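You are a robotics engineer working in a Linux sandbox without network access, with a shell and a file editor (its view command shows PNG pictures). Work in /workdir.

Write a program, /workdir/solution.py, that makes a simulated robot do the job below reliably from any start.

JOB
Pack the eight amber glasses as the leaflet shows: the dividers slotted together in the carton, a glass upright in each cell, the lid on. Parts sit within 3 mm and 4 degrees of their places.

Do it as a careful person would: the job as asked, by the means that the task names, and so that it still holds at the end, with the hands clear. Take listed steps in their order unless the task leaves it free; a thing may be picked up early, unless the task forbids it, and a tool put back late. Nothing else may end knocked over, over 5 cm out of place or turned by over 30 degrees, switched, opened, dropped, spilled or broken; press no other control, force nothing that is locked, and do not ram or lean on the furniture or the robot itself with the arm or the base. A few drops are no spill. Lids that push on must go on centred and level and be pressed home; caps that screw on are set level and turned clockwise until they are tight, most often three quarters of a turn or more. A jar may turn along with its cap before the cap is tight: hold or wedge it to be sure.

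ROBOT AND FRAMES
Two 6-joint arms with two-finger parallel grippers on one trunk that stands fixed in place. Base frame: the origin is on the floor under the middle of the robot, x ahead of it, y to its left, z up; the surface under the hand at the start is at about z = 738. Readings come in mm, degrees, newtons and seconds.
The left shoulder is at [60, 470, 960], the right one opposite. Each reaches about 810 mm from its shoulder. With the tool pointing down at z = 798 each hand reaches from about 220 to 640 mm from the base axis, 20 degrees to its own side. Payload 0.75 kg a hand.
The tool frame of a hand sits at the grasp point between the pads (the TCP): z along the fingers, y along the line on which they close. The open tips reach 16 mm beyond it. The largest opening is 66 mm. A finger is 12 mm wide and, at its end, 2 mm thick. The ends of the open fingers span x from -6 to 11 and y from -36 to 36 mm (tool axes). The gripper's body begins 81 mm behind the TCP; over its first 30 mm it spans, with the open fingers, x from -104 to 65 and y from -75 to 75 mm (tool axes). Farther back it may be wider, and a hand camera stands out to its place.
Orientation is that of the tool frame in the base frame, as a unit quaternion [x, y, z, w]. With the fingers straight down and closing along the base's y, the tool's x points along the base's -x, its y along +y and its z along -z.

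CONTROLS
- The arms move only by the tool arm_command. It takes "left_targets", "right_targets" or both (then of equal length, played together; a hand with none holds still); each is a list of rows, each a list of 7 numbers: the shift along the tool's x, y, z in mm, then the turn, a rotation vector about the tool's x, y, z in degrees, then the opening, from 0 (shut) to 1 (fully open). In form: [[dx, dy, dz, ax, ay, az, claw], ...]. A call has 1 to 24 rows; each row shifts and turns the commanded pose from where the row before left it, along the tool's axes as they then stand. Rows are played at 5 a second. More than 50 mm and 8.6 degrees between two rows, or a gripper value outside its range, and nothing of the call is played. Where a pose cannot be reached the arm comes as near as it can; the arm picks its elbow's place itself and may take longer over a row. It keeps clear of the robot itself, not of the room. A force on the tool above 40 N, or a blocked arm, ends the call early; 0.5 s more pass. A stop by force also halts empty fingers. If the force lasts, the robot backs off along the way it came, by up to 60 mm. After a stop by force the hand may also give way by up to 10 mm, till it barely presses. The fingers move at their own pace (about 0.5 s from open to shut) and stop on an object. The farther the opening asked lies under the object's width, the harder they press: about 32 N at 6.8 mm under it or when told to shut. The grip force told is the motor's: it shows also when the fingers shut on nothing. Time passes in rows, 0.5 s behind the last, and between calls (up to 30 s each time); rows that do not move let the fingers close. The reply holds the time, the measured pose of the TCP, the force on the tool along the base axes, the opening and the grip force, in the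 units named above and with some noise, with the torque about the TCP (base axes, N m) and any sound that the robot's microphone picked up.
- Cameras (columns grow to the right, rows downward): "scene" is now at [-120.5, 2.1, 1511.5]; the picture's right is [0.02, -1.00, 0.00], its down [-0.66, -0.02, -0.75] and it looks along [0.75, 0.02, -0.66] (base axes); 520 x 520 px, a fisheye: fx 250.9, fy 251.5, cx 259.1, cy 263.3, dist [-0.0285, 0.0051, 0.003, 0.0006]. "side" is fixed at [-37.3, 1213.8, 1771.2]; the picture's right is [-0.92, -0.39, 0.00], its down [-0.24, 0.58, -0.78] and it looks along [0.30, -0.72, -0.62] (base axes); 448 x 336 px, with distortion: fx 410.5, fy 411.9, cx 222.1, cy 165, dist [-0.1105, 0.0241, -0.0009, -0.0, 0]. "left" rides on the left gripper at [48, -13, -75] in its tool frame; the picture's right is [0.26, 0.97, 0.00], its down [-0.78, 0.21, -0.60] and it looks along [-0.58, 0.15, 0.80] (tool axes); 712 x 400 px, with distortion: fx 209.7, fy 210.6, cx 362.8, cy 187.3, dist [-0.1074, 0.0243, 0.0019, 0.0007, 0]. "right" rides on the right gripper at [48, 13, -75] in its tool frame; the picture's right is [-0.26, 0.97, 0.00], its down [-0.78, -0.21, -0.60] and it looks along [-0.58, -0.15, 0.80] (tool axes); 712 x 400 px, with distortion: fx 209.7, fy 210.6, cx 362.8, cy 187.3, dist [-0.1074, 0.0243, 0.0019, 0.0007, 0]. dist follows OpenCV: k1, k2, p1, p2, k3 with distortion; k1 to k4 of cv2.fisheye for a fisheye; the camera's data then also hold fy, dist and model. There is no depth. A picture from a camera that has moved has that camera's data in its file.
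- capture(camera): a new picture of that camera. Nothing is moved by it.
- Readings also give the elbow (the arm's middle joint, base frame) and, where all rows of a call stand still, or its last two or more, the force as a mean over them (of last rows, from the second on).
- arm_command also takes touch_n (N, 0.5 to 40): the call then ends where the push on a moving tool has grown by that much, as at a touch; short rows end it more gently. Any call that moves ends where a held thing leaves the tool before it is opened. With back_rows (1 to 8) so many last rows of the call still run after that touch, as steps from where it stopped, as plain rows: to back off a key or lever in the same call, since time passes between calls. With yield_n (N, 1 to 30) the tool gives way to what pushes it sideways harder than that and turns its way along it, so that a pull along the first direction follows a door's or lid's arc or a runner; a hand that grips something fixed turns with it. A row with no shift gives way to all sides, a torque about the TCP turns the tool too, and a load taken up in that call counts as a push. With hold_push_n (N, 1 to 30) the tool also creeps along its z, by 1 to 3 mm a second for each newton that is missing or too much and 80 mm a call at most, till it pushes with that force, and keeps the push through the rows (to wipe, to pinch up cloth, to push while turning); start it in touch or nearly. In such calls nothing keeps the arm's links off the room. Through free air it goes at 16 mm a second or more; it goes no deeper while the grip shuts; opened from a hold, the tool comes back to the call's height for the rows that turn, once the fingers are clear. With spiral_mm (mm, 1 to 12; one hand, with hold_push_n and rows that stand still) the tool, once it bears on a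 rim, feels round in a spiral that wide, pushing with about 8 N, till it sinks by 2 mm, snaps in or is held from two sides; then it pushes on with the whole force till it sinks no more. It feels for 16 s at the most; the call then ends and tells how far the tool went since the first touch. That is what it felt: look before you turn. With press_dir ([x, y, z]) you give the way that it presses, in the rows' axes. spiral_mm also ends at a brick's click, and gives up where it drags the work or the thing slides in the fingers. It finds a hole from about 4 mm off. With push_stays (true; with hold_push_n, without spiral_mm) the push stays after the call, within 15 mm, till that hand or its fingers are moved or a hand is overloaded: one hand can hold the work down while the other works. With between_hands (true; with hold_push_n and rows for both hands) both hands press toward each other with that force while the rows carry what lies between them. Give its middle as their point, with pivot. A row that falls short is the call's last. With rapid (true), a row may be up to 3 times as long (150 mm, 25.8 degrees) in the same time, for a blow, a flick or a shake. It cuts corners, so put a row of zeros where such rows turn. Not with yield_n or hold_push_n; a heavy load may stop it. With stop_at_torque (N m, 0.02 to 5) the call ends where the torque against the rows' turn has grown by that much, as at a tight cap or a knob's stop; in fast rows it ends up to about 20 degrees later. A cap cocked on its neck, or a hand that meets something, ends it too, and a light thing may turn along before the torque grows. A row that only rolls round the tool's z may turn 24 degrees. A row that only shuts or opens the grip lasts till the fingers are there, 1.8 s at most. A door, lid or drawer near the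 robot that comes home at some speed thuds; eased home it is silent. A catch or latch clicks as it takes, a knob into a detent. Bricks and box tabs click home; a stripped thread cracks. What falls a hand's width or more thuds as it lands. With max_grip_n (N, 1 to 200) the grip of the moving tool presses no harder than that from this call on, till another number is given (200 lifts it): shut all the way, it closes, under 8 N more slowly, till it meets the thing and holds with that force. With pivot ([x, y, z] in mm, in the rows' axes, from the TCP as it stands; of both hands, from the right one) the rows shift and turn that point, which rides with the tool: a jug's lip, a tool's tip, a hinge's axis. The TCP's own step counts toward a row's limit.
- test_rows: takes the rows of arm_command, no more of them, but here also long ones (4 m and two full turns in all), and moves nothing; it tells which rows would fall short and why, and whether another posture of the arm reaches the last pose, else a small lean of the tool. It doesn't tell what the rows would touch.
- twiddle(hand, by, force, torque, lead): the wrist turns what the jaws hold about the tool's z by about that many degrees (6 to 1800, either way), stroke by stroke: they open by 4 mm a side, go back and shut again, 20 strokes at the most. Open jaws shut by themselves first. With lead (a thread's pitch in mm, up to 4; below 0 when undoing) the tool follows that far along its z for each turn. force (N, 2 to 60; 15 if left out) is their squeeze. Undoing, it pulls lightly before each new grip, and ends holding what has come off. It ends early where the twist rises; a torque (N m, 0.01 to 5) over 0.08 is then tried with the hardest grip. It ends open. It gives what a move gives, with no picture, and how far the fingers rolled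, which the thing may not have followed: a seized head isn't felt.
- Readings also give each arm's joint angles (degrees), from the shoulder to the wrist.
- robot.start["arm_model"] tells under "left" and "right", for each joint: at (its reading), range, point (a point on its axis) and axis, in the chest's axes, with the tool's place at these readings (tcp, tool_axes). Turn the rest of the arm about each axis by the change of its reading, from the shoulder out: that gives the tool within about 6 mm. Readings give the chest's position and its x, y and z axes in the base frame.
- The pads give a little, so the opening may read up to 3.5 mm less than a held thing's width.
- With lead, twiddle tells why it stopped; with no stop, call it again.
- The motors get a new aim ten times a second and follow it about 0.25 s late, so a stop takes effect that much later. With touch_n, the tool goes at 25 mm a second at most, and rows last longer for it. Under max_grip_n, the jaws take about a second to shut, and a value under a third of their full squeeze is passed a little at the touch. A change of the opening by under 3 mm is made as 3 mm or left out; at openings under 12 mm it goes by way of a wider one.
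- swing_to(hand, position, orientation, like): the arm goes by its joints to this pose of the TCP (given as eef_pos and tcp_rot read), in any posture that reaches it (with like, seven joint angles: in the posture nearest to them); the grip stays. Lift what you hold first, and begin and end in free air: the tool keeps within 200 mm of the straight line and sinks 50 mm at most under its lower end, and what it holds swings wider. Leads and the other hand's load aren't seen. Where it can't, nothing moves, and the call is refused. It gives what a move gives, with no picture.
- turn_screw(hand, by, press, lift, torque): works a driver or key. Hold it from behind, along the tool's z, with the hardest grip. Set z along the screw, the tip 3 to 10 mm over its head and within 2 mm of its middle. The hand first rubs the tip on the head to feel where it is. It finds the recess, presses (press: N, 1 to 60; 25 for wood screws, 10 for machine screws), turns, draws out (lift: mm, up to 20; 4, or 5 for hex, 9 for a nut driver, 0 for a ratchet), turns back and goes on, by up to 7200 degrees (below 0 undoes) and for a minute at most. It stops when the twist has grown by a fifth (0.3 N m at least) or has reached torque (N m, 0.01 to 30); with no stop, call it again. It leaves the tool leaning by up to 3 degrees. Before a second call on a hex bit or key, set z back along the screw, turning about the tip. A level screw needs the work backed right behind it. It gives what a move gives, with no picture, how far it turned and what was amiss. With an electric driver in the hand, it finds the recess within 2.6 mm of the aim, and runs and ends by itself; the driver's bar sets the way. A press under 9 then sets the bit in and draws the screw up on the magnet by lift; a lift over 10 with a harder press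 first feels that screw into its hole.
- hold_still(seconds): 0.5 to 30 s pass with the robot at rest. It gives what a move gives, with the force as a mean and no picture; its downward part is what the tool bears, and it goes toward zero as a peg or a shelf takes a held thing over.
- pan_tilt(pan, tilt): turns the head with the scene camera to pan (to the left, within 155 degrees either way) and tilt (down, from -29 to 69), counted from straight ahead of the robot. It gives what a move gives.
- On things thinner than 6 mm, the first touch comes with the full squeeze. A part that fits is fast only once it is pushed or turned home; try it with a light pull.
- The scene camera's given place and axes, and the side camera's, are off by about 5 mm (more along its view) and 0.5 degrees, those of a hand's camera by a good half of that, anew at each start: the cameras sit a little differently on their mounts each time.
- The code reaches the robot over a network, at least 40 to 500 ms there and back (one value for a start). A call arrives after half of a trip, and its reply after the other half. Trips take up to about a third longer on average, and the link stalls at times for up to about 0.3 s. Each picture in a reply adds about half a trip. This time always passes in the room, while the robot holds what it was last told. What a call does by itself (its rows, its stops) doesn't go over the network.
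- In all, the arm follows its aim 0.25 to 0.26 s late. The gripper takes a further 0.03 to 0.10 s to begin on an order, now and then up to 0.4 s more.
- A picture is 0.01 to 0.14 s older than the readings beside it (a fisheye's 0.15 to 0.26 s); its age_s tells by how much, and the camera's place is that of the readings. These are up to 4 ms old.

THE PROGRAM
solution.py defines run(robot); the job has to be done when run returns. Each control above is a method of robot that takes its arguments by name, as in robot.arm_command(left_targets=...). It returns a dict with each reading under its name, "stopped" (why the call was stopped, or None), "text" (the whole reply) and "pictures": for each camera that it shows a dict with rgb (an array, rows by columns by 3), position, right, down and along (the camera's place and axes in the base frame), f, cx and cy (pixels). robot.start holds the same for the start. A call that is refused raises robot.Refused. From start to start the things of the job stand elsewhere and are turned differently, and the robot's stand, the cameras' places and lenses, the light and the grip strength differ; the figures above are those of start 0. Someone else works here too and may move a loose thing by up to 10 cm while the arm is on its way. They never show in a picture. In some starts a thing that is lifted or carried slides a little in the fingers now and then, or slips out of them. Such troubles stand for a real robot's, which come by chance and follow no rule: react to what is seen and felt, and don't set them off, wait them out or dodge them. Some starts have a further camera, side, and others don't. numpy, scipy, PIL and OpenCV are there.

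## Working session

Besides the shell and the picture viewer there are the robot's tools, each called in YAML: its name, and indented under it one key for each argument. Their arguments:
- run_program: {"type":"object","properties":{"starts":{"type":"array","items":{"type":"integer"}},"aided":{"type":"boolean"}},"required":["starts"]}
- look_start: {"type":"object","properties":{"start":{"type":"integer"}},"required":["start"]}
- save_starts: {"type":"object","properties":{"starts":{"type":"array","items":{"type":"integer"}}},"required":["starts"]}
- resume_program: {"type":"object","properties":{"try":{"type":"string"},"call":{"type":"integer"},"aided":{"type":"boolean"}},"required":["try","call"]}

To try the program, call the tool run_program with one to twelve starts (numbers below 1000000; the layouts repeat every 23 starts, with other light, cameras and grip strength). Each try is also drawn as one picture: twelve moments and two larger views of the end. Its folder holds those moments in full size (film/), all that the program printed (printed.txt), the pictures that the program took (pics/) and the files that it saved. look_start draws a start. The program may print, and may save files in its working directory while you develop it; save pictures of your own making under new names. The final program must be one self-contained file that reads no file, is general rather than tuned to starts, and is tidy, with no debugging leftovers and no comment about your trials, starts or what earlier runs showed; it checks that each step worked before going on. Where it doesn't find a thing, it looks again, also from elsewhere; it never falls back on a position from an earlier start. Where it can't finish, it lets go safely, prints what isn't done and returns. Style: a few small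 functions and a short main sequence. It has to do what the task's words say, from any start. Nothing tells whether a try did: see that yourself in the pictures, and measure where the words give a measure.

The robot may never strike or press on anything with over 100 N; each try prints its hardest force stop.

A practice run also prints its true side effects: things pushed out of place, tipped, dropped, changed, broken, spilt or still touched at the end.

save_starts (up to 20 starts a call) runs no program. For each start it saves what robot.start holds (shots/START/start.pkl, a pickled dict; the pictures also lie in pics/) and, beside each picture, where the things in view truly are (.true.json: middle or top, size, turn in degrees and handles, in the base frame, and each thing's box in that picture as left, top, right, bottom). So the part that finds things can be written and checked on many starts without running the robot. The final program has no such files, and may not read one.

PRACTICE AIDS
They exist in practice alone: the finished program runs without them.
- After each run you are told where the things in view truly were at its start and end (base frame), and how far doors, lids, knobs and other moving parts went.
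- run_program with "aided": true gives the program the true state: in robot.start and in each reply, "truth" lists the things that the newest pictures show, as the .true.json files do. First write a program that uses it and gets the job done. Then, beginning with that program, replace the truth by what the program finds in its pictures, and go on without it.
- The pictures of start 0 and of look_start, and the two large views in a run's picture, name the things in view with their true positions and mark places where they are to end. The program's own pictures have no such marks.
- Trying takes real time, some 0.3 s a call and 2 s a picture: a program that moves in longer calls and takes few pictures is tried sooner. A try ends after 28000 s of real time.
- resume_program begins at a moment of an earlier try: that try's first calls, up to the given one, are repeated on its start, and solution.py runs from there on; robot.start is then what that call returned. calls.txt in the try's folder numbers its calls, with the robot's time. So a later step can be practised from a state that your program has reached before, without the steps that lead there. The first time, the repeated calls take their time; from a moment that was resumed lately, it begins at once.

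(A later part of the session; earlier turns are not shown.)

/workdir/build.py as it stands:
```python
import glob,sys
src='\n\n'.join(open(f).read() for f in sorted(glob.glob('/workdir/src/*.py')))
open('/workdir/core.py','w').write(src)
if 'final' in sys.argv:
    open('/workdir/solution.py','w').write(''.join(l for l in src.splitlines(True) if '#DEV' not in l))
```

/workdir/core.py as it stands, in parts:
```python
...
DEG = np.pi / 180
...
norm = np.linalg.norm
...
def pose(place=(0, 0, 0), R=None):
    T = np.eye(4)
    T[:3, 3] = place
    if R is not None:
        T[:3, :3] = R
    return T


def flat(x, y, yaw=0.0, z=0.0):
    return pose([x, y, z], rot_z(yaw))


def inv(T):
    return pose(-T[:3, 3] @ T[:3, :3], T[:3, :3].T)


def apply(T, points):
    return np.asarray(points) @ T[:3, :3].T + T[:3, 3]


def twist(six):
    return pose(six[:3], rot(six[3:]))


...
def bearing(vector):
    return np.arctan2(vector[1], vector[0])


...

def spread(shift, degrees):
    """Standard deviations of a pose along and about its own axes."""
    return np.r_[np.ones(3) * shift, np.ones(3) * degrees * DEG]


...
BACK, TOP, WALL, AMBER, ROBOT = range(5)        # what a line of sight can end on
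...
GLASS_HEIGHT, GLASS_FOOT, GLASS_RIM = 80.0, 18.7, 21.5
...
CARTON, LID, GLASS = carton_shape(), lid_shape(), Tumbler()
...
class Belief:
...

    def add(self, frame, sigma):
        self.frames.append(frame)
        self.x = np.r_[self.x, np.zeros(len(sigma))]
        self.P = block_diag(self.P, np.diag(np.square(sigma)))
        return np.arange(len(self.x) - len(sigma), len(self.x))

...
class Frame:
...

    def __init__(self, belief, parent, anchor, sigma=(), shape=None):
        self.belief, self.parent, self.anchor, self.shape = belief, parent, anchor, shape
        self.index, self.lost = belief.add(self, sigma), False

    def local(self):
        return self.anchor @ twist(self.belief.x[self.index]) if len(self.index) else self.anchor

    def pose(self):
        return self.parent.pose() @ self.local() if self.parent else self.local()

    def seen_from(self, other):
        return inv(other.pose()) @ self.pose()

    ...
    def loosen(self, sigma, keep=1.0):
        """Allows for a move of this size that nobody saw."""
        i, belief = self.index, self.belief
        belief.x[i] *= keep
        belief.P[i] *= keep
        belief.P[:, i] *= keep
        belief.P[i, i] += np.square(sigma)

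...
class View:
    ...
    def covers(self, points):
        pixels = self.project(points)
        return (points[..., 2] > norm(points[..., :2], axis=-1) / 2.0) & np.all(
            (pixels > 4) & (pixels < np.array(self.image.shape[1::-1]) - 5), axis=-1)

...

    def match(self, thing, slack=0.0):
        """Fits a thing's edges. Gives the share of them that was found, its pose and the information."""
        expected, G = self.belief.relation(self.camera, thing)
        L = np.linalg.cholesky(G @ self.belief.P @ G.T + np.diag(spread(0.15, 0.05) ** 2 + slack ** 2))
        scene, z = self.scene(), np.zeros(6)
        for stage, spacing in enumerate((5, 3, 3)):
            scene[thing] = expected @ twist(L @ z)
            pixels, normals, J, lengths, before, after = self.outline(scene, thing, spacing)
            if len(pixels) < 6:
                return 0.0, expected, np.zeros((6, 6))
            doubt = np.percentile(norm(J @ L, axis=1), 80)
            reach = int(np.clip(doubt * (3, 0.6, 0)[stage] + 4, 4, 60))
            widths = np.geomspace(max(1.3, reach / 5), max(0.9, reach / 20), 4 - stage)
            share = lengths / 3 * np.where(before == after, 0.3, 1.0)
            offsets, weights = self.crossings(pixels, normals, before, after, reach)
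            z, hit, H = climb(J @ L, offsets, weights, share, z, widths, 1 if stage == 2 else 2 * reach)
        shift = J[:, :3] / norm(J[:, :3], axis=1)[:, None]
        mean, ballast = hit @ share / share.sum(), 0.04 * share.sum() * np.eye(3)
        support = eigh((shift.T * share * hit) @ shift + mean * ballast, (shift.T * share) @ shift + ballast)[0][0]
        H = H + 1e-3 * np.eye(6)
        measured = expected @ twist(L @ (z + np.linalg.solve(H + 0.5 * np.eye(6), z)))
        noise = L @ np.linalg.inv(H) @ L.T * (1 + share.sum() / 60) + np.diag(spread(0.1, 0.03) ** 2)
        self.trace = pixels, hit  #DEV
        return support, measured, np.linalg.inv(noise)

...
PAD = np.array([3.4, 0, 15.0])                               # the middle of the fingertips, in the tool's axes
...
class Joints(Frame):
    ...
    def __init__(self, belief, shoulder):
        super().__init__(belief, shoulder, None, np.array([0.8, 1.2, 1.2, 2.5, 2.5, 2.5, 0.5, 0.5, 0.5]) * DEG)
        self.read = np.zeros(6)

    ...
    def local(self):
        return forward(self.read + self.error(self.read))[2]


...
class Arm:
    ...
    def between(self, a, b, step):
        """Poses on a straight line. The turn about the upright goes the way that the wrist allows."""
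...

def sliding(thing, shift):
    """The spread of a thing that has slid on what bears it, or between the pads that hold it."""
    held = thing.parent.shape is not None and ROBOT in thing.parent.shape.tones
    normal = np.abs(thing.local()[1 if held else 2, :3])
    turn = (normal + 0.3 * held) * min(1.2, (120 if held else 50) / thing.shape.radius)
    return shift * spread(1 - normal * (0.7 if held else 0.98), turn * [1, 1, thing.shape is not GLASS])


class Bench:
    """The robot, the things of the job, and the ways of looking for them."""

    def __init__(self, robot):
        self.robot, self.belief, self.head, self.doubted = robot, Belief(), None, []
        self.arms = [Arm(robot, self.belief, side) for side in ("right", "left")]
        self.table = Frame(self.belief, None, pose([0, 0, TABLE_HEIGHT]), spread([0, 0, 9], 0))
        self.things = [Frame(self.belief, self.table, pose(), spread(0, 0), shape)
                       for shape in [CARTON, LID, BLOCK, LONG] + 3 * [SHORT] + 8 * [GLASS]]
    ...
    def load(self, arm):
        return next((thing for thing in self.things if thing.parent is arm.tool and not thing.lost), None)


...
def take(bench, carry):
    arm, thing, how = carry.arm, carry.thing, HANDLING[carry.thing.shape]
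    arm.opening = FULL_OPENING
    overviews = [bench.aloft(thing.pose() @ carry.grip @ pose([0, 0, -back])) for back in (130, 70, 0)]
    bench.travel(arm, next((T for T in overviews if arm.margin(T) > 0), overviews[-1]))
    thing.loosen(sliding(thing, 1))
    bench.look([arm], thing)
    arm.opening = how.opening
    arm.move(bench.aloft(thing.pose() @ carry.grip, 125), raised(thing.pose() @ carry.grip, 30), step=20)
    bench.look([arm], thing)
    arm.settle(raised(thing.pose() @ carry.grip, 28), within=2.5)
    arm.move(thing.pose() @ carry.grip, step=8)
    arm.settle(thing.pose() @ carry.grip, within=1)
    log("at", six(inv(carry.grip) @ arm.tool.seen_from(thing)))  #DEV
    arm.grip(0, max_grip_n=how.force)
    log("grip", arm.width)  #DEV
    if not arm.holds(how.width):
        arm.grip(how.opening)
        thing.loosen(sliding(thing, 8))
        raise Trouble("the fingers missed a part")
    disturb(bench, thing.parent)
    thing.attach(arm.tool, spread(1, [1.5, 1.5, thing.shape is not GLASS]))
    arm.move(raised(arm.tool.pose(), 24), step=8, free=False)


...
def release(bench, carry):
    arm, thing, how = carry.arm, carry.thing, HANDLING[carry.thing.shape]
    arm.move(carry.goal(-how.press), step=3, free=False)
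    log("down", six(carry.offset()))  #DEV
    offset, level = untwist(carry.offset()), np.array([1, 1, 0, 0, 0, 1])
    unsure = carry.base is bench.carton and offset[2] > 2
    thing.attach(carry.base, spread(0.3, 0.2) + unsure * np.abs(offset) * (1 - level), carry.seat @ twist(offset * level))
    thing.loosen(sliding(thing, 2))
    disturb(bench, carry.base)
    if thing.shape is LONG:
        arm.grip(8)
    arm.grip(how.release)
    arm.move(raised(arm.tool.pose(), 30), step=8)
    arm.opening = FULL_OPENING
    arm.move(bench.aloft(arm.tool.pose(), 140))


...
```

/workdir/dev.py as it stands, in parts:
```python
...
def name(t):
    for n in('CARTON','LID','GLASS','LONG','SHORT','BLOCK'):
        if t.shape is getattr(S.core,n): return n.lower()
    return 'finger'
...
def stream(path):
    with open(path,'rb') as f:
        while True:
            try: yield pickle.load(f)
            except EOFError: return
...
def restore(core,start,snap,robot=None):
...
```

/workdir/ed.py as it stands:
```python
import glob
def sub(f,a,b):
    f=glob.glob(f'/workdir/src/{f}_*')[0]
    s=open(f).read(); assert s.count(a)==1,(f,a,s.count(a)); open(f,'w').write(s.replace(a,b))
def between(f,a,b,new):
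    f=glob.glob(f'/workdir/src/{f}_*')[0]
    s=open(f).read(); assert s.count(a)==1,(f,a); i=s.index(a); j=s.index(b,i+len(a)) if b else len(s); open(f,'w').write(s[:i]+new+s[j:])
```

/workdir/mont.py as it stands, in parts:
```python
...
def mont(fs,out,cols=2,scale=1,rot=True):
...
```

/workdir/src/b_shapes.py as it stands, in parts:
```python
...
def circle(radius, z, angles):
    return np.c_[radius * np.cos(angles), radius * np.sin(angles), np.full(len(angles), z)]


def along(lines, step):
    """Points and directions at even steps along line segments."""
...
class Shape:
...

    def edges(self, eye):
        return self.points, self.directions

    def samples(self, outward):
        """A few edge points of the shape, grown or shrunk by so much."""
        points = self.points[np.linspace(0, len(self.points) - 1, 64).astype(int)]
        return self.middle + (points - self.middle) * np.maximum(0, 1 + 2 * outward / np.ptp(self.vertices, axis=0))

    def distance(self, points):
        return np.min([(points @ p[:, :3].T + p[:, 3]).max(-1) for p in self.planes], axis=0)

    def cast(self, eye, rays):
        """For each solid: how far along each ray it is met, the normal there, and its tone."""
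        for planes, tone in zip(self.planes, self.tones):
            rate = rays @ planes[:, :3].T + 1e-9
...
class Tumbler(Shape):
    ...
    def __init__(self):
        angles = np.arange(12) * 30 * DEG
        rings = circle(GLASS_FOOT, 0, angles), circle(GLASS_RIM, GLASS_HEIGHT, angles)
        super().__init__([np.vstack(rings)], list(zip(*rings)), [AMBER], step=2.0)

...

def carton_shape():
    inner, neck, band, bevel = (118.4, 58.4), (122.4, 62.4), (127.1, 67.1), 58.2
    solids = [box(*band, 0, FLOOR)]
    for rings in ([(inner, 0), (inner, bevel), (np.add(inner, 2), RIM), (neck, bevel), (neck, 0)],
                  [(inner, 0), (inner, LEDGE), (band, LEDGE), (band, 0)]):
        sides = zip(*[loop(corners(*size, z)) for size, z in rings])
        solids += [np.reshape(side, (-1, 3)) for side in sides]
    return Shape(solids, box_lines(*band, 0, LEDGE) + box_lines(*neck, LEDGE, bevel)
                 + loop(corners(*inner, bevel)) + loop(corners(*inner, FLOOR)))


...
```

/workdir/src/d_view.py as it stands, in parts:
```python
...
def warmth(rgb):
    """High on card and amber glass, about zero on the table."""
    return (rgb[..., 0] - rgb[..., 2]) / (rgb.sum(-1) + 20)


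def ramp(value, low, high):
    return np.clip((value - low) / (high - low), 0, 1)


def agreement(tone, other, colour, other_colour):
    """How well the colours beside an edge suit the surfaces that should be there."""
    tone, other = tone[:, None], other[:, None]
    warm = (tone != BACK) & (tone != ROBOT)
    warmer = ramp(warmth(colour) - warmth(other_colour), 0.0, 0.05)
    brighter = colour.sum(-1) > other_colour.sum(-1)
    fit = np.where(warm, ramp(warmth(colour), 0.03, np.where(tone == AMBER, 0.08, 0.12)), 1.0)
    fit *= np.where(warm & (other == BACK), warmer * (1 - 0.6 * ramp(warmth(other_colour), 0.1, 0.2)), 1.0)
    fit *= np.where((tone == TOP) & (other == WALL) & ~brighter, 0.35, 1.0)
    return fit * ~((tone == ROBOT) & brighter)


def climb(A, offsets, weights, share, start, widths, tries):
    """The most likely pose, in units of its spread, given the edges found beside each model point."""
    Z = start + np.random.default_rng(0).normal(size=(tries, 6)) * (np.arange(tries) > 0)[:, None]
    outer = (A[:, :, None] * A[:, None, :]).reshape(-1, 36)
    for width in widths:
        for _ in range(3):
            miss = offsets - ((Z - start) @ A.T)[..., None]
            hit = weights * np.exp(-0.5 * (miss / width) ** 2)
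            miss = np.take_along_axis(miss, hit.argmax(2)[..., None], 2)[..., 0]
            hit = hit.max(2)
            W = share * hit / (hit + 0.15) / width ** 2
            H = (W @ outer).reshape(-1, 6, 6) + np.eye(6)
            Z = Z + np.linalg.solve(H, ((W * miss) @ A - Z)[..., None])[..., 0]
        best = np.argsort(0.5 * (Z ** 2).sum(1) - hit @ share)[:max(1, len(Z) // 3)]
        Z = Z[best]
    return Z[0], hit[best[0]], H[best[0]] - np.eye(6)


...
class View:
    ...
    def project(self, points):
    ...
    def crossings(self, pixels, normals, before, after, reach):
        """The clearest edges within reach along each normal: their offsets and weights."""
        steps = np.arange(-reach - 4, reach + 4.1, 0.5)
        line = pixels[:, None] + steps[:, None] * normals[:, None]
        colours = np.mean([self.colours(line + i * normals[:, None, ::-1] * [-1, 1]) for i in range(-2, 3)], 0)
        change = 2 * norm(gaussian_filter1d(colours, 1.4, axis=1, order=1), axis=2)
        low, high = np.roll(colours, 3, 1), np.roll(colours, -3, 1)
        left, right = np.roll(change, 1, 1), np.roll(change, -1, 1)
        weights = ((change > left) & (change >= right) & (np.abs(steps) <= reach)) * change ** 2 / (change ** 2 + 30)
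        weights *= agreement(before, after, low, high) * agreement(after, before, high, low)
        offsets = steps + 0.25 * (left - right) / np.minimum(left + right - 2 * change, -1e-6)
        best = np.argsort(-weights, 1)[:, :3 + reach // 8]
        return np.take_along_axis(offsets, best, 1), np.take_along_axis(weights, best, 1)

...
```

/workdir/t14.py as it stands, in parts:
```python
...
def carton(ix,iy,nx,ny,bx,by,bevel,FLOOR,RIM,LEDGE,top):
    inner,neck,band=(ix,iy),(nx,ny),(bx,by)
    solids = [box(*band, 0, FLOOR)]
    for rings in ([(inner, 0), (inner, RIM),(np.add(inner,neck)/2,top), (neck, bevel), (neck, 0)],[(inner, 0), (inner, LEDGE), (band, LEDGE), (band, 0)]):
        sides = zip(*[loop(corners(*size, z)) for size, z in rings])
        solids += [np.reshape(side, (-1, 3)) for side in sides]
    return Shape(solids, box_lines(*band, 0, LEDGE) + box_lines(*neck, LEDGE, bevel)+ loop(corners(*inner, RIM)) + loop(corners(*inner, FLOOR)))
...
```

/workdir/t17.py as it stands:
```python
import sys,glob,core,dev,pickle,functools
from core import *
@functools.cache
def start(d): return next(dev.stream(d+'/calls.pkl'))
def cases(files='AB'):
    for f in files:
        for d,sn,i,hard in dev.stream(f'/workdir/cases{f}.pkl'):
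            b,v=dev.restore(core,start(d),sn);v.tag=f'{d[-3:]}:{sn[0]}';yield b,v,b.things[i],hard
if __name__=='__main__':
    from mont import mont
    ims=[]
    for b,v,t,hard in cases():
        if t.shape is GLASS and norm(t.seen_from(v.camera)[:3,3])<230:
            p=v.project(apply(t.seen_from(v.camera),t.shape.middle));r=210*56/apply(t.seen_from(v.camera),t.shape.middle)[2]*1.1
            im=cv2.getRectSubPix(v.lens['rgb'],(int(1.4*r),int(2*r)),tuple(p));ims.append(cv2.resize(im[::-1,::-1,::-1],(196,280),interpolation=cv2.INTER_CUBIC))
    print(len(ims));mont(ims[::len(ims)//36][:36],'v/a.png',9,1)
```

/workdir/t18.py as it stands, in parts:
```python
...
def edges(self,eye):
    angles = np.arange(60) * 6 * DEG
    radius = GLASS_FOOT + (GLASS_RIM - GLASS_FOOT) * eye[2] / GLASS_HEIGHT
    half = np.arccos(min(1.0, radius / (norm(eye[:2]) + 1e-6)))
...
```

```bash
cd /workdir; cat t16.py t18.py mont.py lg.sh; ls runs runs/016* | head -60; cat solution.py
```

```text
"""Collects looks in which the belief agrees with the truth: /tmp/cases.pkl"""
import sys,glob,core,dev,pickle,re
from core import *
rng=np.random.default_rng(0);f=open(sys.argv[2],'wb');n=0
for d in sorted(glob.glob(sys.argv[1])):
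    st=next(dev.stream(d+'/calls.pkl'));log_=open(d+'/log.txt').read()
    starts=[int(m) for m in re.findall(r'\|(\d+)\] == CARRY',log_)];sh=[int(m) for m in re.findall(r'\|(\d+)\] (?:shifted|TROUBLE)',log_)]
    for sn in dev.stream(d+'/snaps.pkl'):
        s0=max([s for s in starts if s<sn[0]],default=0)
        if sn[2]=='scene' or any(s0<s<sn[0] for s in sh) or not s0: continue
        hard=any(0<=s-sn[0]<2 for s in sh)
        if not hard and rng.random()>.2: continue
        b,v=dev.restore(core,st,sn)
        held=[b.load(a) for a in b.arms if b.load(a)]
        a=b.arms[sn[2]=='left']
        if not held: held=[min([t for t in b.things if t.known() and t is not b.carton and t is not b.rack],key=lambda t:min(norm(apply(t.pose(),t.shape.middle)-apply(x.tool.pose(),[0,0,60])) for x in b.arms))]
        pickle.dump((d,sn,b.things.index(held[0]),hard),f);n+=1
print(n)
from t17 import *
def edges(self,eye):
    angles = np.arange(60) * 6 * DEG
    radius = GLASS_FOOT + (GLASS_RIM - GLASS_FOOT) * eye[2] / GLASS_HEIGHT
    half = np.arccos(min(1.0, radius / (norm(eye[:2]) + 1e-6)))
    sides = bearing(eye) + np.array([-half, half] if half else [])
    points, directions = along(list(zip(circle(GLASS_FOOT, 0, sides),circle(GLASS_RIM, GLASS_HEIGHT, sides))), self.step)
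    return np.vstack([circle(GLASS_FOOT, 0, angles), circle(GLASS_RIM, GLASS_HEIGHT, angles), points]), np.vstack([circle(1, 0, angles + 90 * DEG)]*2+[directions])
D=[];e0=Tumbler.edges
for b,v,t0,hard in cases():
  for t in {t0,b.carton}:
    if norm(t.seen_from(v.camera)[:3,3])>430: continue
    Tumbler.edges=e0
    su,T,_=v.match(t)
    if su<.2: continue
    Tumbler.edges=edges
    sc=v.scene();sc[t]=T;pixels,normals,J,L,before,after=v.outline(sc,t,6)
    if not len(L): continue
    steps=np.arange(-19,19.1,.5);line = pixels[:, None] + steps[:, None] * normals[:, None]
    C=np.array([v.colours(line + i * normals[:, None, ::-1] * [-1, 1]) for i in range(-2, 3)])
    c=C.mean(0);ch=2*norm(gaussian_filter1d(c,1.4,axis=1,order=1),axis=2);tg=norm(gaussian_filter1d(np.tensordot(np.arange(-2,3)/10,C,1),1.4,axis=1),axis=2)
    lo,hi=np.roll(c,3,1),np.roll(c,-3,1);pk=(ch>np.roll(ch,1,1))&(ch>=np.roll(ch,-1,1))&(abs(steps)<=15)
    i,j=np.nonzero(pk);s=np.where(before[i]>=after[i],1,-1)
    D.append(np.c_[np.maximum(before,after)[i],np.minimum(before,after)[i],steps[j]*s,ch[i,j],tg[i,j],s*np.log((lo.sum(2)+20)/(hi.sum(2)+20))[i,j],s*(warmth(lo)-warmth(hi))[i,j],np.where(s>0,warmth(lo)[i,j],warmth(hi)[i,j]),np.full(len(i),t.shape is GLASS)])
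D=np.vstack(D);np.save('/tmp/D.npy',D)
N='BACK TOP WALL AMBER'.split();np.set_printoptions(precision=2)
for a in range(4):
  for c in range(a+1):
    E=D[(D[:,0]==a)&(D[:,1]==c)]
    if len(E)<500: continue
    for nm,F in(('+',E[abs(E[:,2])<=1]),('-',E[(abs(E[:,2])>3)&(E[:,3]>3)])):
        q=lambda x:str(np.percentile(x,[10,50,90])).replace('0.','.').replace('  ',' ')
        print(N[a],N[c],nm,len(F),f'off {F[:,2].mean():.2f}'*(nm=='+'),'s',np.percentile(F[:,3],[10,50,90]).round(),'ob',q(F[:,4]/F[:,3]),'dB',q(F[:,5]),'dW',q(F[:,6]),'W',q(F[:,7]))
import cv2,numpy as np,sys
def mont(fs,out,cols=2,scale=1,rot=True):
    ims=[]
    for f in fs:
        im=cv2.imread(f) if isinstance(f,str) else f
        if rot and im.shape[1]==712: im=cv2.rotate(im,cv2.ROTATE_180)
        if scale!=1: im=cv2.resize(im,None,fx=scale,fy=scale,interpolation=cv2.INTER_CUBIC if scale>1 else cv2.INTER_AREA)
        im=im.copy()
        if isinstance(f,str): cv2.putText(im,f.split('/')[-1],(5,15),0,0.5,(0,255,0),1)
        ims.append(im)
    h=max(i.shape[0] for i in ims);w=max(i.shape[1] for i in ims)
    ims=[np.pad(i,((0,h-i.shape[0]),(0,w-i.shape[1]),(0,0))) for i in ims]
    while len(ims)%cols: ims.append(np.zeros_like(ims[0]))
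    cv2.imwrite(out,np.vstack([np.hstack(ims[i:i+cols]) for i in range(0,len(ims),cols)]))
if __name__=='__main__':
    mont(sys.argv[3:],'v/a.png',int(sys.argv[1]),float(sys.argv[2]))
#!/bin/bash
# lg.sh RUN FROMPIC TOPIC
awk -F'[][|]' -v a=$2 -v b=$3 '$3>=a && $3<=b' runs/$1/log.txt | sed -E 's/ [lbsgc]0\b//g' | cut -c1-${4:-150}
runs:
003_start14
004_start8
005_start13
006_start10
006_start13
006_start18
006_start2
007_start10
007_start13
008_start2
009_start2
010_start2
011_start0
012_start3
012_start30
013_start10
013_start14
013_start18
013_start7
014_start0
015_start101
015_start102
015_start103
015_start104
016_start105
016_start106
016_start107
016_start108
016_start109
016_start110
016_start111
016_start112
016_start113
016_start114
016_start115
016_start116

runs/016_start105:
calls.pkl
calls.txt
dbg
film
film.png
log.txt
pics
printed.txt
snaps.pkl
solution.py

runs/016_start106:
calls.pkl
calls.txt
dbg
film
film.png
log.txt
pics
printed.txt
snaps.pkl
import sys,importlib,traceback; sys.path.insert(0,'/workdir')
def run(robot):
    for m in('core','dev','x1','x2','x3'): sys.modules.pop(m,None)
    import core,dev
    x=importlib.import_module(open('/workdir/which').read().strip())
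    r=dev.Rec(robot,core)
    try: x.run(r)
    except Exception: print(traceback.format_exc()[-600:]);log(traceback.format_exc())
    r.close()
```

View /workdir/start0/pics/000_scene.png

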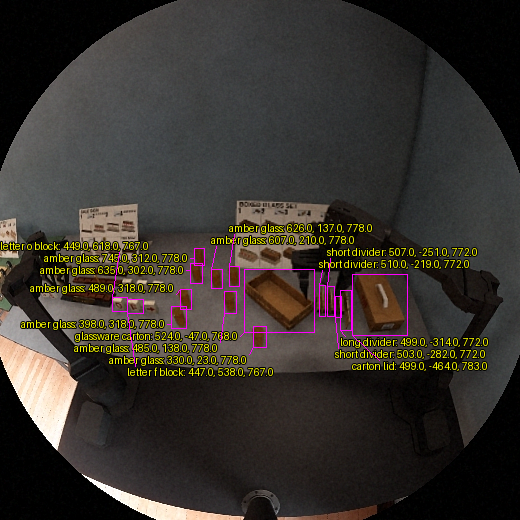

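```bash
cd /workdir && export OPENBLAS_NUM_THREADS=1 && time python3 t17.py
```

```text
135
real	0m25.545s
user	0m25.314s
sys	0m0.176s
```

View /workdir/v/a.png

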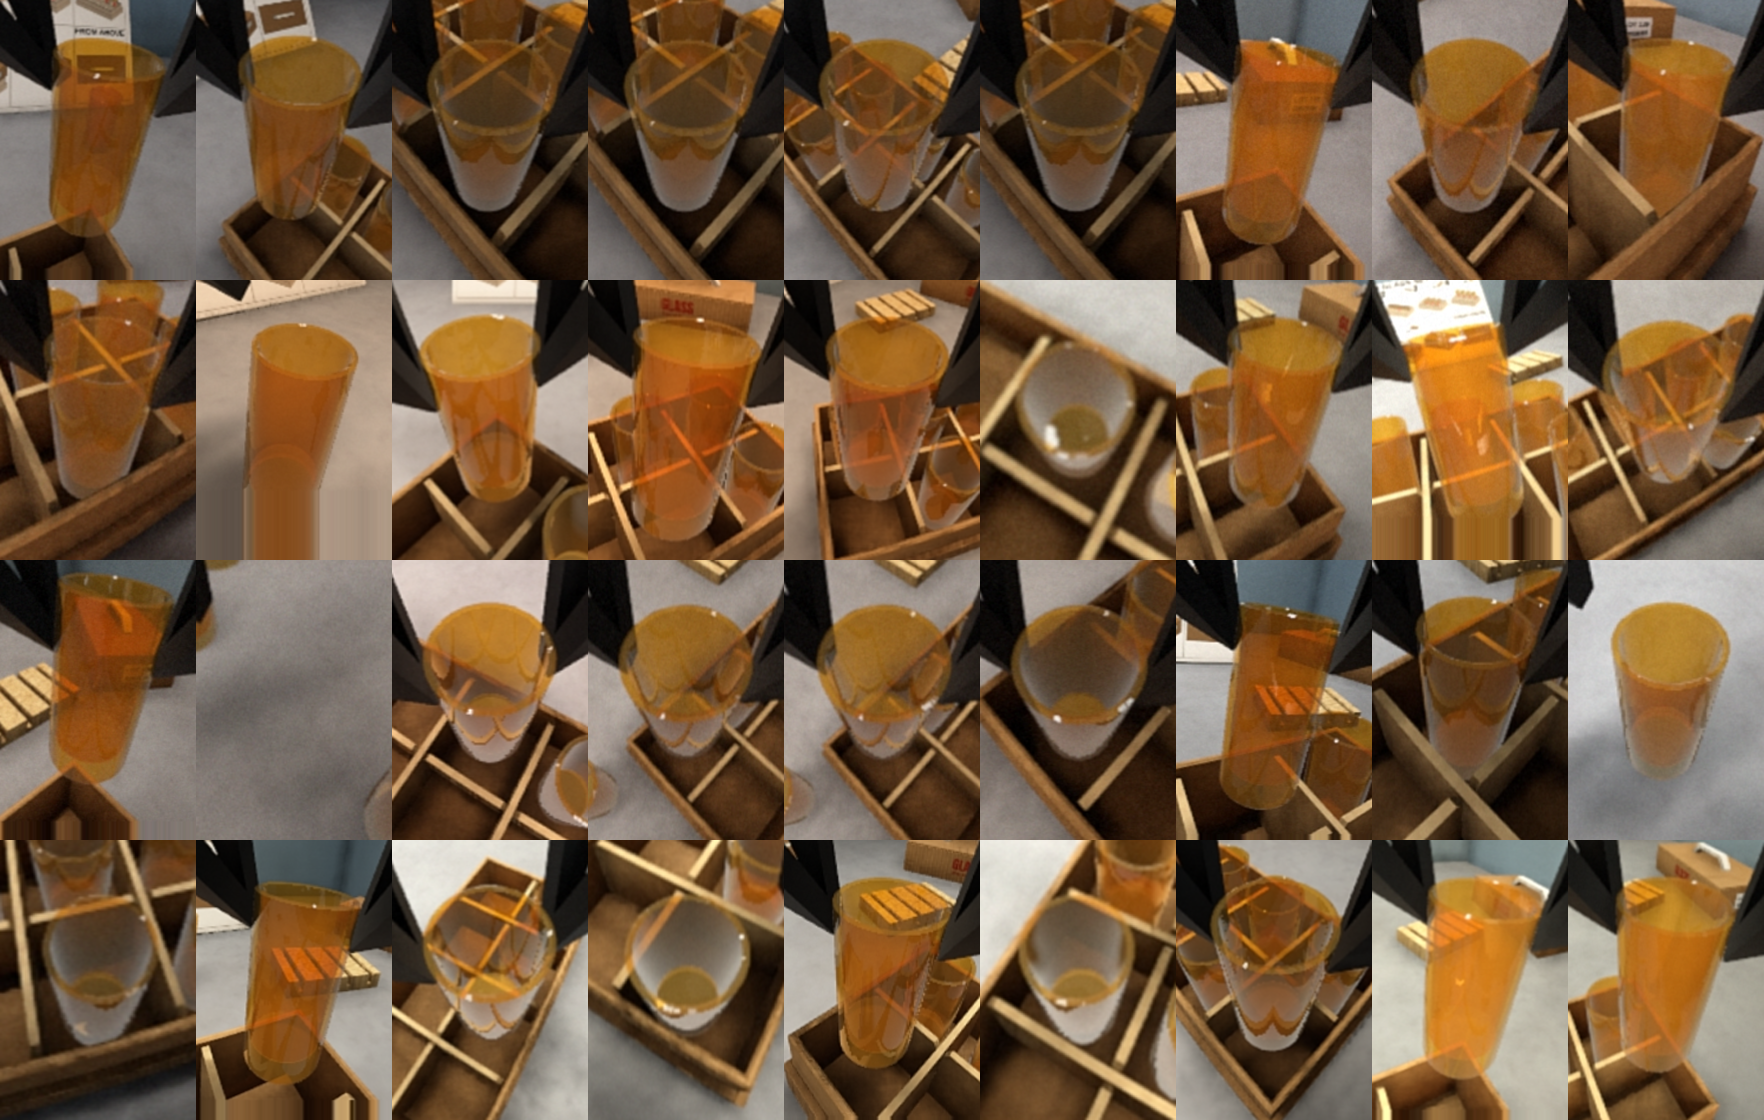

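```bash
cd /workdir && export OPENBLAS_NUM_THREADS=1 && cp core.py core_old.py && cat > /tmp/e.py <<'EOF'
from ed import *
between('a','def spread(shift',None,'''def spread(shift, degrees, about=pose()):
    """The root of the covariance of a pose that varies along and about some axes."""
    axes = about[:3, :3]
    moves = np.block([[axes, np.cross(about[:3, 3], axes.T).T], [0 * axes, axes]])
    return moves * np.r_[np.ones(3) * shift, np.ones(3) * degrees * DEG]
''')
sub('c','''    def add(self, frame, sigma):
        self.frames.append(frame)
        self.x = np.r_[self.x, np.zeros(len(sigma))]
        self.P = block_diag(self.P, np.diag(np.square(sigma)))
''','''    def add(self, frame, sigma):
        self.frames.append(frame)
        self.x = np.r_[self.x, np.zeros(len(sigma))]
        self.P = block_diag(self.P, sigma @ sigma.T)
''')
sub('c','sigma=(), shape','sigma=np.zeros((0, 0)), shape')
sub('c','belief.P[i, i] += np.square(sigma)','belief.P[np.ix_(i, i)] += sigma @ sigma.T')
sub('e','np.array([0.8, 1.2, 1.2, 2.5, 2.5, 2.5, 0.5, 0.5, 0.5]) * DEG','np.diag([0.8, 1.2, 1.2, 2.5, 2.5, 2.5, 0.5, 0.5, 0.5]) * DEG')
sub('d','def match(self, thing, slack=0.0):','def match(self, thing, slack=spread(0, 0)):')
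sub('d','np.diag(spread(0.15, 0.05) ** 2 + slack ** 2))','spread(0.15, 0.05) ** 2 + slack @ slack.T)')
between('f','def sliding','class Bench','''def sliding(thing, shift):
    """The spread of a thing that has slid on what bears it, or between the pads that hold it."""
    axes = inv(thing.local())
    if thing.parent.shape and ROBOT in thing.parent.shape.tones:
        sigma = spread([1, 0.25, 1], [0.3, min(1.2, 120 / thing.shape.radius), 0.3], axes @ pose(PAD))
    else:
        sigma = spread([1, 1, 0.02], [0, 0, 50 / thing.shape.radius], pose(thing.shape.middle, axes[:3, :3]))
    sigma[5] *= thing.shape is not GLASS
    return shift * sigma


''')
sub('h','spread(1, [1.5, 1.5, thing.shape is not GLASS]))','spread(1, [1.5, 1.5, thing.shape is not GLASS], pose(apply(carry.grip, PAD))))')
sub('h','unsure * np.abs(offset) * (1 - level)','unsure * np.diag(np.abs(offset) * (1 - level))')
EOF
PYTHONPATH=. python3 /tmp/e.py && python3 build.py && cat > t19.py <<'EOF'
"""Matcher evaluation: nominal support, wide fits, simulated slides, absent things."""
import sys,multiprocessing as mp
from t17 import *
def err(t,A,B): return norm(apply(A,pts(t))-apply(B,pts(t)),axis=1).max()
def pts(t): return [[0,0,0],[0,0,80]] if t.shape is GLASS else t.shape.vertices
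def perr(v,t,A,B):
    P=np.array(pts(t),float);a,b=apply(A,P),apply(B,P);k=v.covers(a)|(len(P)==2)
    return (norm(np.cross(a/norm(a,axis=1)[:,None],b),axis=1)[k]).max() if k.any() else 0
def work(f):
    R=[];rng=np.random.default_rng(1)
    for b,v,t,hard in cases(f):
        held=t in map(b.load,b.arms);own=t.parent is v.camera.parent;S=sliding(t,SL[held])
        s0,A,I=v.match(t)
        if not I.any(): continue
        s1,B,_=v.match(t,S);E=t.seen_from(v.camera);a0=t.anchor
        sc=v.match(b.carton)[0] if norm(b.carton.seen_from(v.camera)[:3,3])<430 else -1
        t.anchor=a0@twist(S@rng.normal(size=6));e2=perr(v,t,A,t.seen_from(v.camera));s2=v.match(t)[0];s3,C,_=v.match(t,S)
        a=rng.uniform(0,6.3);t.anchor=a0@flat(45*np.cos(a),45*np.sin(a),.3*(t.shape is not GLASS));s4=v.match(t)[0];s5,D,_=v.match(t,S)
        kind=dev.name(t)[:2]+('-own' if own else '-held' if held else '-in' if t.parent is b.carton else '-tab')
        R.append((v.tag,kind,hard,s0,err(t,A,E),s1,perr(v,t,A,B),e2,s2,s3,perr(v,t,A,C),s4,s5*(perr(v,t,A,D)>5),sc))
    return R
SL=[8,5]
def evaluate(tag=''):
    with mp.Pool(2) as p: R=sum(p.map(work,'AB'),[])
    pickle.dump(R,open('/tmp/R.pkl','wb'));print('==',tag)
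    q=lambda x,p:'/'.join(f'{100*y:.0f}' for y in np.percentile(x,p)) if len(x) else '-'
    for k in sorted({r[1] for r in R}):
        s0,e0,s1,e1,e2,s2,s3,e3,s4,s5,sc=np.array([r[3:] for r in R if r[1]==k]).T
        print(f'{k:8}{len(s0):3} sup {q(s0,[0,10,50])} e {np.median(e0):.1f} | wide wrong {np.sum(e1>2.5)} gain {q((s1-s0)[e1>2.5],[50,100])} | slid sup {q(s2[e2>4],[50,90])} rec {np.sum(e3<2)} wrongsup {q(s3[e3>3],[50,100])} | absent {q(s4,[50,100])} wide {q(s5,[50,90,100])}')
    sc=np.array([r[-1] for r in R]);print('carton',q(sc[sc>0],[2,10,50]))
if __name__=='__main__': evaluate()
EOF
time python3 t19.py
```

```text
== 
ca-own    6 sup 38/43/55 e 0.7 | wide wrong 3 gain 11/12 | slid sup 46/60 rec 4 wrongsup 52/59 | absent 5/8 wide 10/21/25
gl-held  87 sup 4/55/73 e 1.8 | wide wrong 13 gain 15/72 | slid sup 40/70 rec 57 wrongsup 68/86 | absent 6/61 wide 15/43/76
gl-in    37 sup 41/47/71 e 1.1 | wide wrong 5 gain -7/19 | slid sup 24/72 rec 32 wrongsup 32/73 | absent 13/50 wide 27/44/59
gl-own   98 sup 18/26/69 e 0.9 | wide wrong 30 gain 2/66 | slid sup 29/66 rec 59 wrongsup 40/64 | absent 10/32 wide 16/30/45
gl-tab   47 sup 0/48/71 e 1.3 | wide wrong 1 gain 1/1 | slid sup 8/77 rec 45 wrongsup 3/4 | absent 0/10 wide 3/8/14
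li-held   3 sup 73/75/81 e 1.9 | wide wrong 0 gain - | slid sup 77/78 rec 3 wrongsup - | absent 3/4 wide 8/14/15
li-in     4 sup 75/75/78 e 1.1 | wide wrong 0 gain - | slid sup 78/80 rec 4 wrongsup - | absent 1/10 wide 2/8/11
li-own    4 sup 32/45/76 e 2.0 | wide wrong 0 gain - | slid sup 56/78 rec 4 wrongsup - | absent 1/6 wide 6/7/8
li-tab    3 sup 78/79/82 e 1.0 | wide wrong 0 gain - | slid sup 22/71 rec 3 wrongsup - | absent 1/1 wide 1/1/1
lo-held  13 sup 51/57/66 e 2.9 | wide wrong 1 gain 1/1 | slid sup 33/75 rec 9 wrongsup 60/68 | absent 12/30 wide 32/41/50
lo-in     5 sup 62/62/65 e 1.8 | wide wrong 1 gain -13/-13 | slid sup 38/65 rec 3 wrongsup 43/60 | absent 12/16 wide 19/25/28
lo-own   14 sup 37/51/61 e 1.8 | wide wrong 5 gain -8/7 | slid sup 35/52 rec 4 wrongsup 38/60 | absent 10/13 wide 11/17/38
lo-tab    6 sup 46/51/65 e 3.2 | wide wrong 1 gain 11/11 | slid sup 23/40 rec 3 wrongsup 39/56 | absent 7/12 wide 11/22/28
sh-held  43 sup 34/43/59 e 1.6 | wide wrong 4 gain 13/19 | slid sup 37/64 rec 33 wrongsup 45/66 | absent 11/30 wide 22/40/56
sh-in    20 sup 42/55/72 e 2.1 | wide wrong 4 gain -2/3 | slid sup 49/82 rec 10 wrongsup 55/87 | absent 14/40 wide 23/45/57
sh-own   36 sup 23/27/42 e 1.5 | wide wrong 16 gain -0/10 | slid sup 24/38 rec 6 wrongsup 33/68 | absent 10/23 wide 13/29/56
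sh-tab   17 sup 50/53/62 e 0.9 | wide wrong 1 gain -1/-1 | slid sup 15/23 rec 13 wrongsup 32/63 | absent 6/29 wide 17/50/72
carton 41/53/69
real	1m24.235s
user	2m42.381s
sys	0m0.222s
```

```bash
cd /workdir && export OPENBLAS_NUM_THREADS=1 && cat > /tmp/e.py <<'EOF'
from ed import *
between('d','def agreement','def climb','''def agreement(tone, other, colour, other_colour):
    """How well the colours beside an edge suit the surfaces that should be there."""
    tone, other = tone[:, None], other[:, None]
    card = (tone == TOP) | (tone == WALL)
    warmer = ramp(warmth(colour) - warmth(other_colour), 0.01, 0.08) * (1 - 0.6 * ramp(warmth(other_colour), 0.1, 0.2))
    brighter = colour.sum(-1) > other_colour.sum(-1)
    fit = np.where(card, ramp(warmth(colour), 0.03, 0.12), 1.0)
    fit *= np.where((card | (tone == AMBER)) & (other == BACK), warmer, 1.0)
    fit *= np.where(((tone == TOP) | (tone == AMBER)) & (other == WALL) & ~brighter, 0.3, 1.0)
    return fit * ~((tone == ROBOT) & brighter)


''')
between('d','        colours = np.mean([self.colours(line','        offsets = steps','''        strips = [self.colours(line + i * normals[:, None, ::-1] * [-1, 1]) for i in range(-2, 3)]
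        colours, slope = np.tensordot([np.ones(5) / 5, np.arange(-2, 3) / 10], strips, 1)
        change = 2 * norm(gaussian_filter1d(colours, 1.4, axis=1, order=1), axis=2)
        skew = norm(gaussian_filter1d(slope, 1.4, axis=1), axis=2) / (change + 1e-6)
        low, high = np.roll(colours, 3, 1), np.roll(colours, -3, 1)
        left, right = np.roll(change, 1, 1), np.roll(change, -1, 1)
        weights = ((change > left) & (change >= right) & (np.abs(steps) <= reach)) * change ** 2 / (change ** 2 + 40)
        weights *= ramp(skew, 0.55, 0.2) * agreement(before, after, low, high) * agreement(after, before, high, low)
''')
between('b','    def edges(self, eye):\n        angles','def carton_shape','''    def edges(self, eye):
        angles = np.arange(60) * 6 * DEG
        radius = GLASS_FOOT + (GLASS_RIM - GLASS_FOOT) * eye[2] / GLASS_HEIGHT
        half = np.arccos(min(1.0, radius / (norm(eye[:2]) + 1e-6)))
        sides = bearing(eye) + np.array([-half, half] if half else [])
        points, directions = along(list(zip(*self.rings(sides))), self.step)
        return np.vstack([*self.rings(angles), points]), np.vstack(2 * [circle(1, 0, angles + 90 * DEG)] + [directions])

    @staticmethod
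    def rings(angles):
        return circle(GLASS_FOOT, 0, angles), circle(GLASS_RIM, GLASS_HEIGHT, angles)


''')
sub('b','''        angles = np.arange(12) * 30 * DEG
        rings = circle(GLASS_FOOT, 0, angles), circle(GLASS_RIM, GLASS_HEIGHT, angles)
''','''        rings = self.rings(np.arange(12) * 30 * DEG)
''')
EOF
PYTHONPATH=. python3 /tmp/e.py && python3 build.py && time python3 t19.py
```

```text
== 
ca-own    6 sup 33/38/48 e 0.8 | wide wrong 3 gain 9/12 | slid sup 45/62 rec 4 wrongsup 49/55 | absent 2/4 wide 4/13/18
gl-held  96 sup 1/17/44 e 1.6 | wide wrong 12 gain 10/62 | slid sup 18/47 rec 60 wrongsup 27/60 | absent 2/33 wide 7/29/78
gl-in    37 sup 20/28/50 e 1.1 | wide wrong 0 gain - | slid sup 15/58 rec 32 wrongsup 15/31 | absent 3/27 wide 9/29/63
gl-own   98 sup 11/45/60 e 1.0 | wide wrong 4 gain 24/52 | slid sup 22/59 rec 85 wrongsup 30/64 | absent 3/20 wide 6/16/32
gl-tab   47 sup 0/42/63 e 1.2 | wide wrong 2 gain 0/1 | slid sup 3/68 rec 45 wrongsup 1/1 | absent 0/12 wide 2/4/10
li-held   3 sup 57/57/57 e 1.5 | wide wrong 0 gain - | slid sup 19/52 rec 3 wrongsup - | absent 2/7 wide 8/10/11
li-in     4 sup 72/73/76 e 1.1 | wide wrong 0 gain - | slid sup 75/78 rec 4 wrongsup - | absent 1/3 wide 1/3/3
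li-own    4 sup 26/40/72 e 2.0 | wide wrong 0 gain - | slid sup 46/76 rec 4 wrongsup - | absent 0/3 wide 3/4/4
li-tab    3 sup 74/75/79 e 0.9 | wide wrong 0 gain - | slid sup 21/68 rec 3 wrongsup - | absent 0/0 wide 1/1/1
lo-held  13 sup 38/42/50 e 3.0 | wide wrong 1 gain 2/2 | slid sup 37/58 rec 10 wrongsup 36/43 | absent 4/23 wide 19/29/37
lo-in     5 sup 26/29/39 e 1.8 | wide wrong 2 gain 6/12 | slid sup 23/43 rec 4 wrongsup 25/25 | absent 4/5 wide 4/28/36
lo-own   14 sup 29/35/41 e 1.7 | wide wrong 6 gain -5/6 | slid sup 26/39 rec 2 wrongsup 21/46 | absent 2/6 wide 4/13/18
lo-tab    6 sup 35/35/37 e 2.0 | wide wrong 0 gain - | slid sup 8/20 rec 5 wrongsup 16/16 | absent 3/5 wide 8/13/16
sh-held  43 sup 18/26/45 e 1.6 | wide wrong 2 gain 15/16 | slid sup 21/47 rec 33 wrongsup 27/27 | absent 2/17 wide 10/27/48
sh-in    20 sup 30/41/49 e 2.3 | wide wrong 9 gain 5/16 | slid sup 42/72 rec 9 wrongsup 51/68 | absent 4/22 wide 10/29/57
sh-own   36 sup 17/20/30 e 1.6 | wide wrong 16 gain -1/10 | slid sup 16/29 rec 5 wrongsup 25/53 | absent 2/10 wide 5/23/57
sh-tab   17 sup 24/29/39 e 1.0 | wide wrong 0 gain - | slid sup 9/20 rec 13 wrongsup 31/45 | absent 2/14 wide 7/29/52
carton 35/46/63
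real	1m28.534s
user	2m52.859s
sys	0m0.219s
```

```bash
cd /workdir && export OPENBLAS_NUM_THREADS=1 && cat > t20.py <<'EOF'
"""Shows cases of /tmp/R.pkl that satisfy an expression: nominal fit and wide fit."""
from t19 import *
from mont import mont
R=pickle.load(open('/tmp/R.pkl','rb'));N='tag kind hard s0 e0 s1 e1 e2 s2 s3 e3 s4 s5 sc'.split()
tags=[r[0] for r in R if eval(sys.argv[1],dict(zip(N,r)))][:18]
def crop(v,t,E,su):
    P=v.project(apply(E,t.shape.vertices));p=(P.min(0)+P.max(0))/2;r=min(200,int(np.ptp(P,axis=0).max()*.7));p=p.round();k=260/(2*r+1)
    im=cv2.resize(cv2.getRectSubPix(v.lens['rgb'],(2*r+1,2*r+1),tuple(p))[...,::-1],(260,260),interpolation=cv2.INTER_CUBIC)
    for q,h in zip(*v.trace):
        x,y=((q-p+r+.5)*k).astype(int);cv2.rectangle(im,(x-1,y-1),(x,y),(0,255,0) if h>.25 else (255,0,255),-1)
    im=im[::-1,::-1].copy();cv2.putText(im,f'{v.tag} {su:.2f}',(3,14),0,.5,(255,255,0),1);return im
ims=[]
for f in 'AB':
  for d,sn,i,hard in dev.stream(f'/workdir/cases{f}.pkl'):
    if f'{d[-3:]}:{sn[0]}' not in tags: continue
    b,v=dev.restore(core,start(d),sn);v.tag=f'{d[-3:]}:{sn[0]}';t=b.things[i];E=t.seen_from(v.camera)
    ims.append(crop(v,t,E,v.match(t)[0]));ims.append(crop(v,t,E,v.match(t,sliding(t,SL[t in map(b.load,b.arms)]))[0]))
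mont(ims,'v/a.png',6,1)
EOF
python3 t20.py "kind[:2]=='gl' and (s0<.2 or e1>2.5)"
```

```text
(no output)
```

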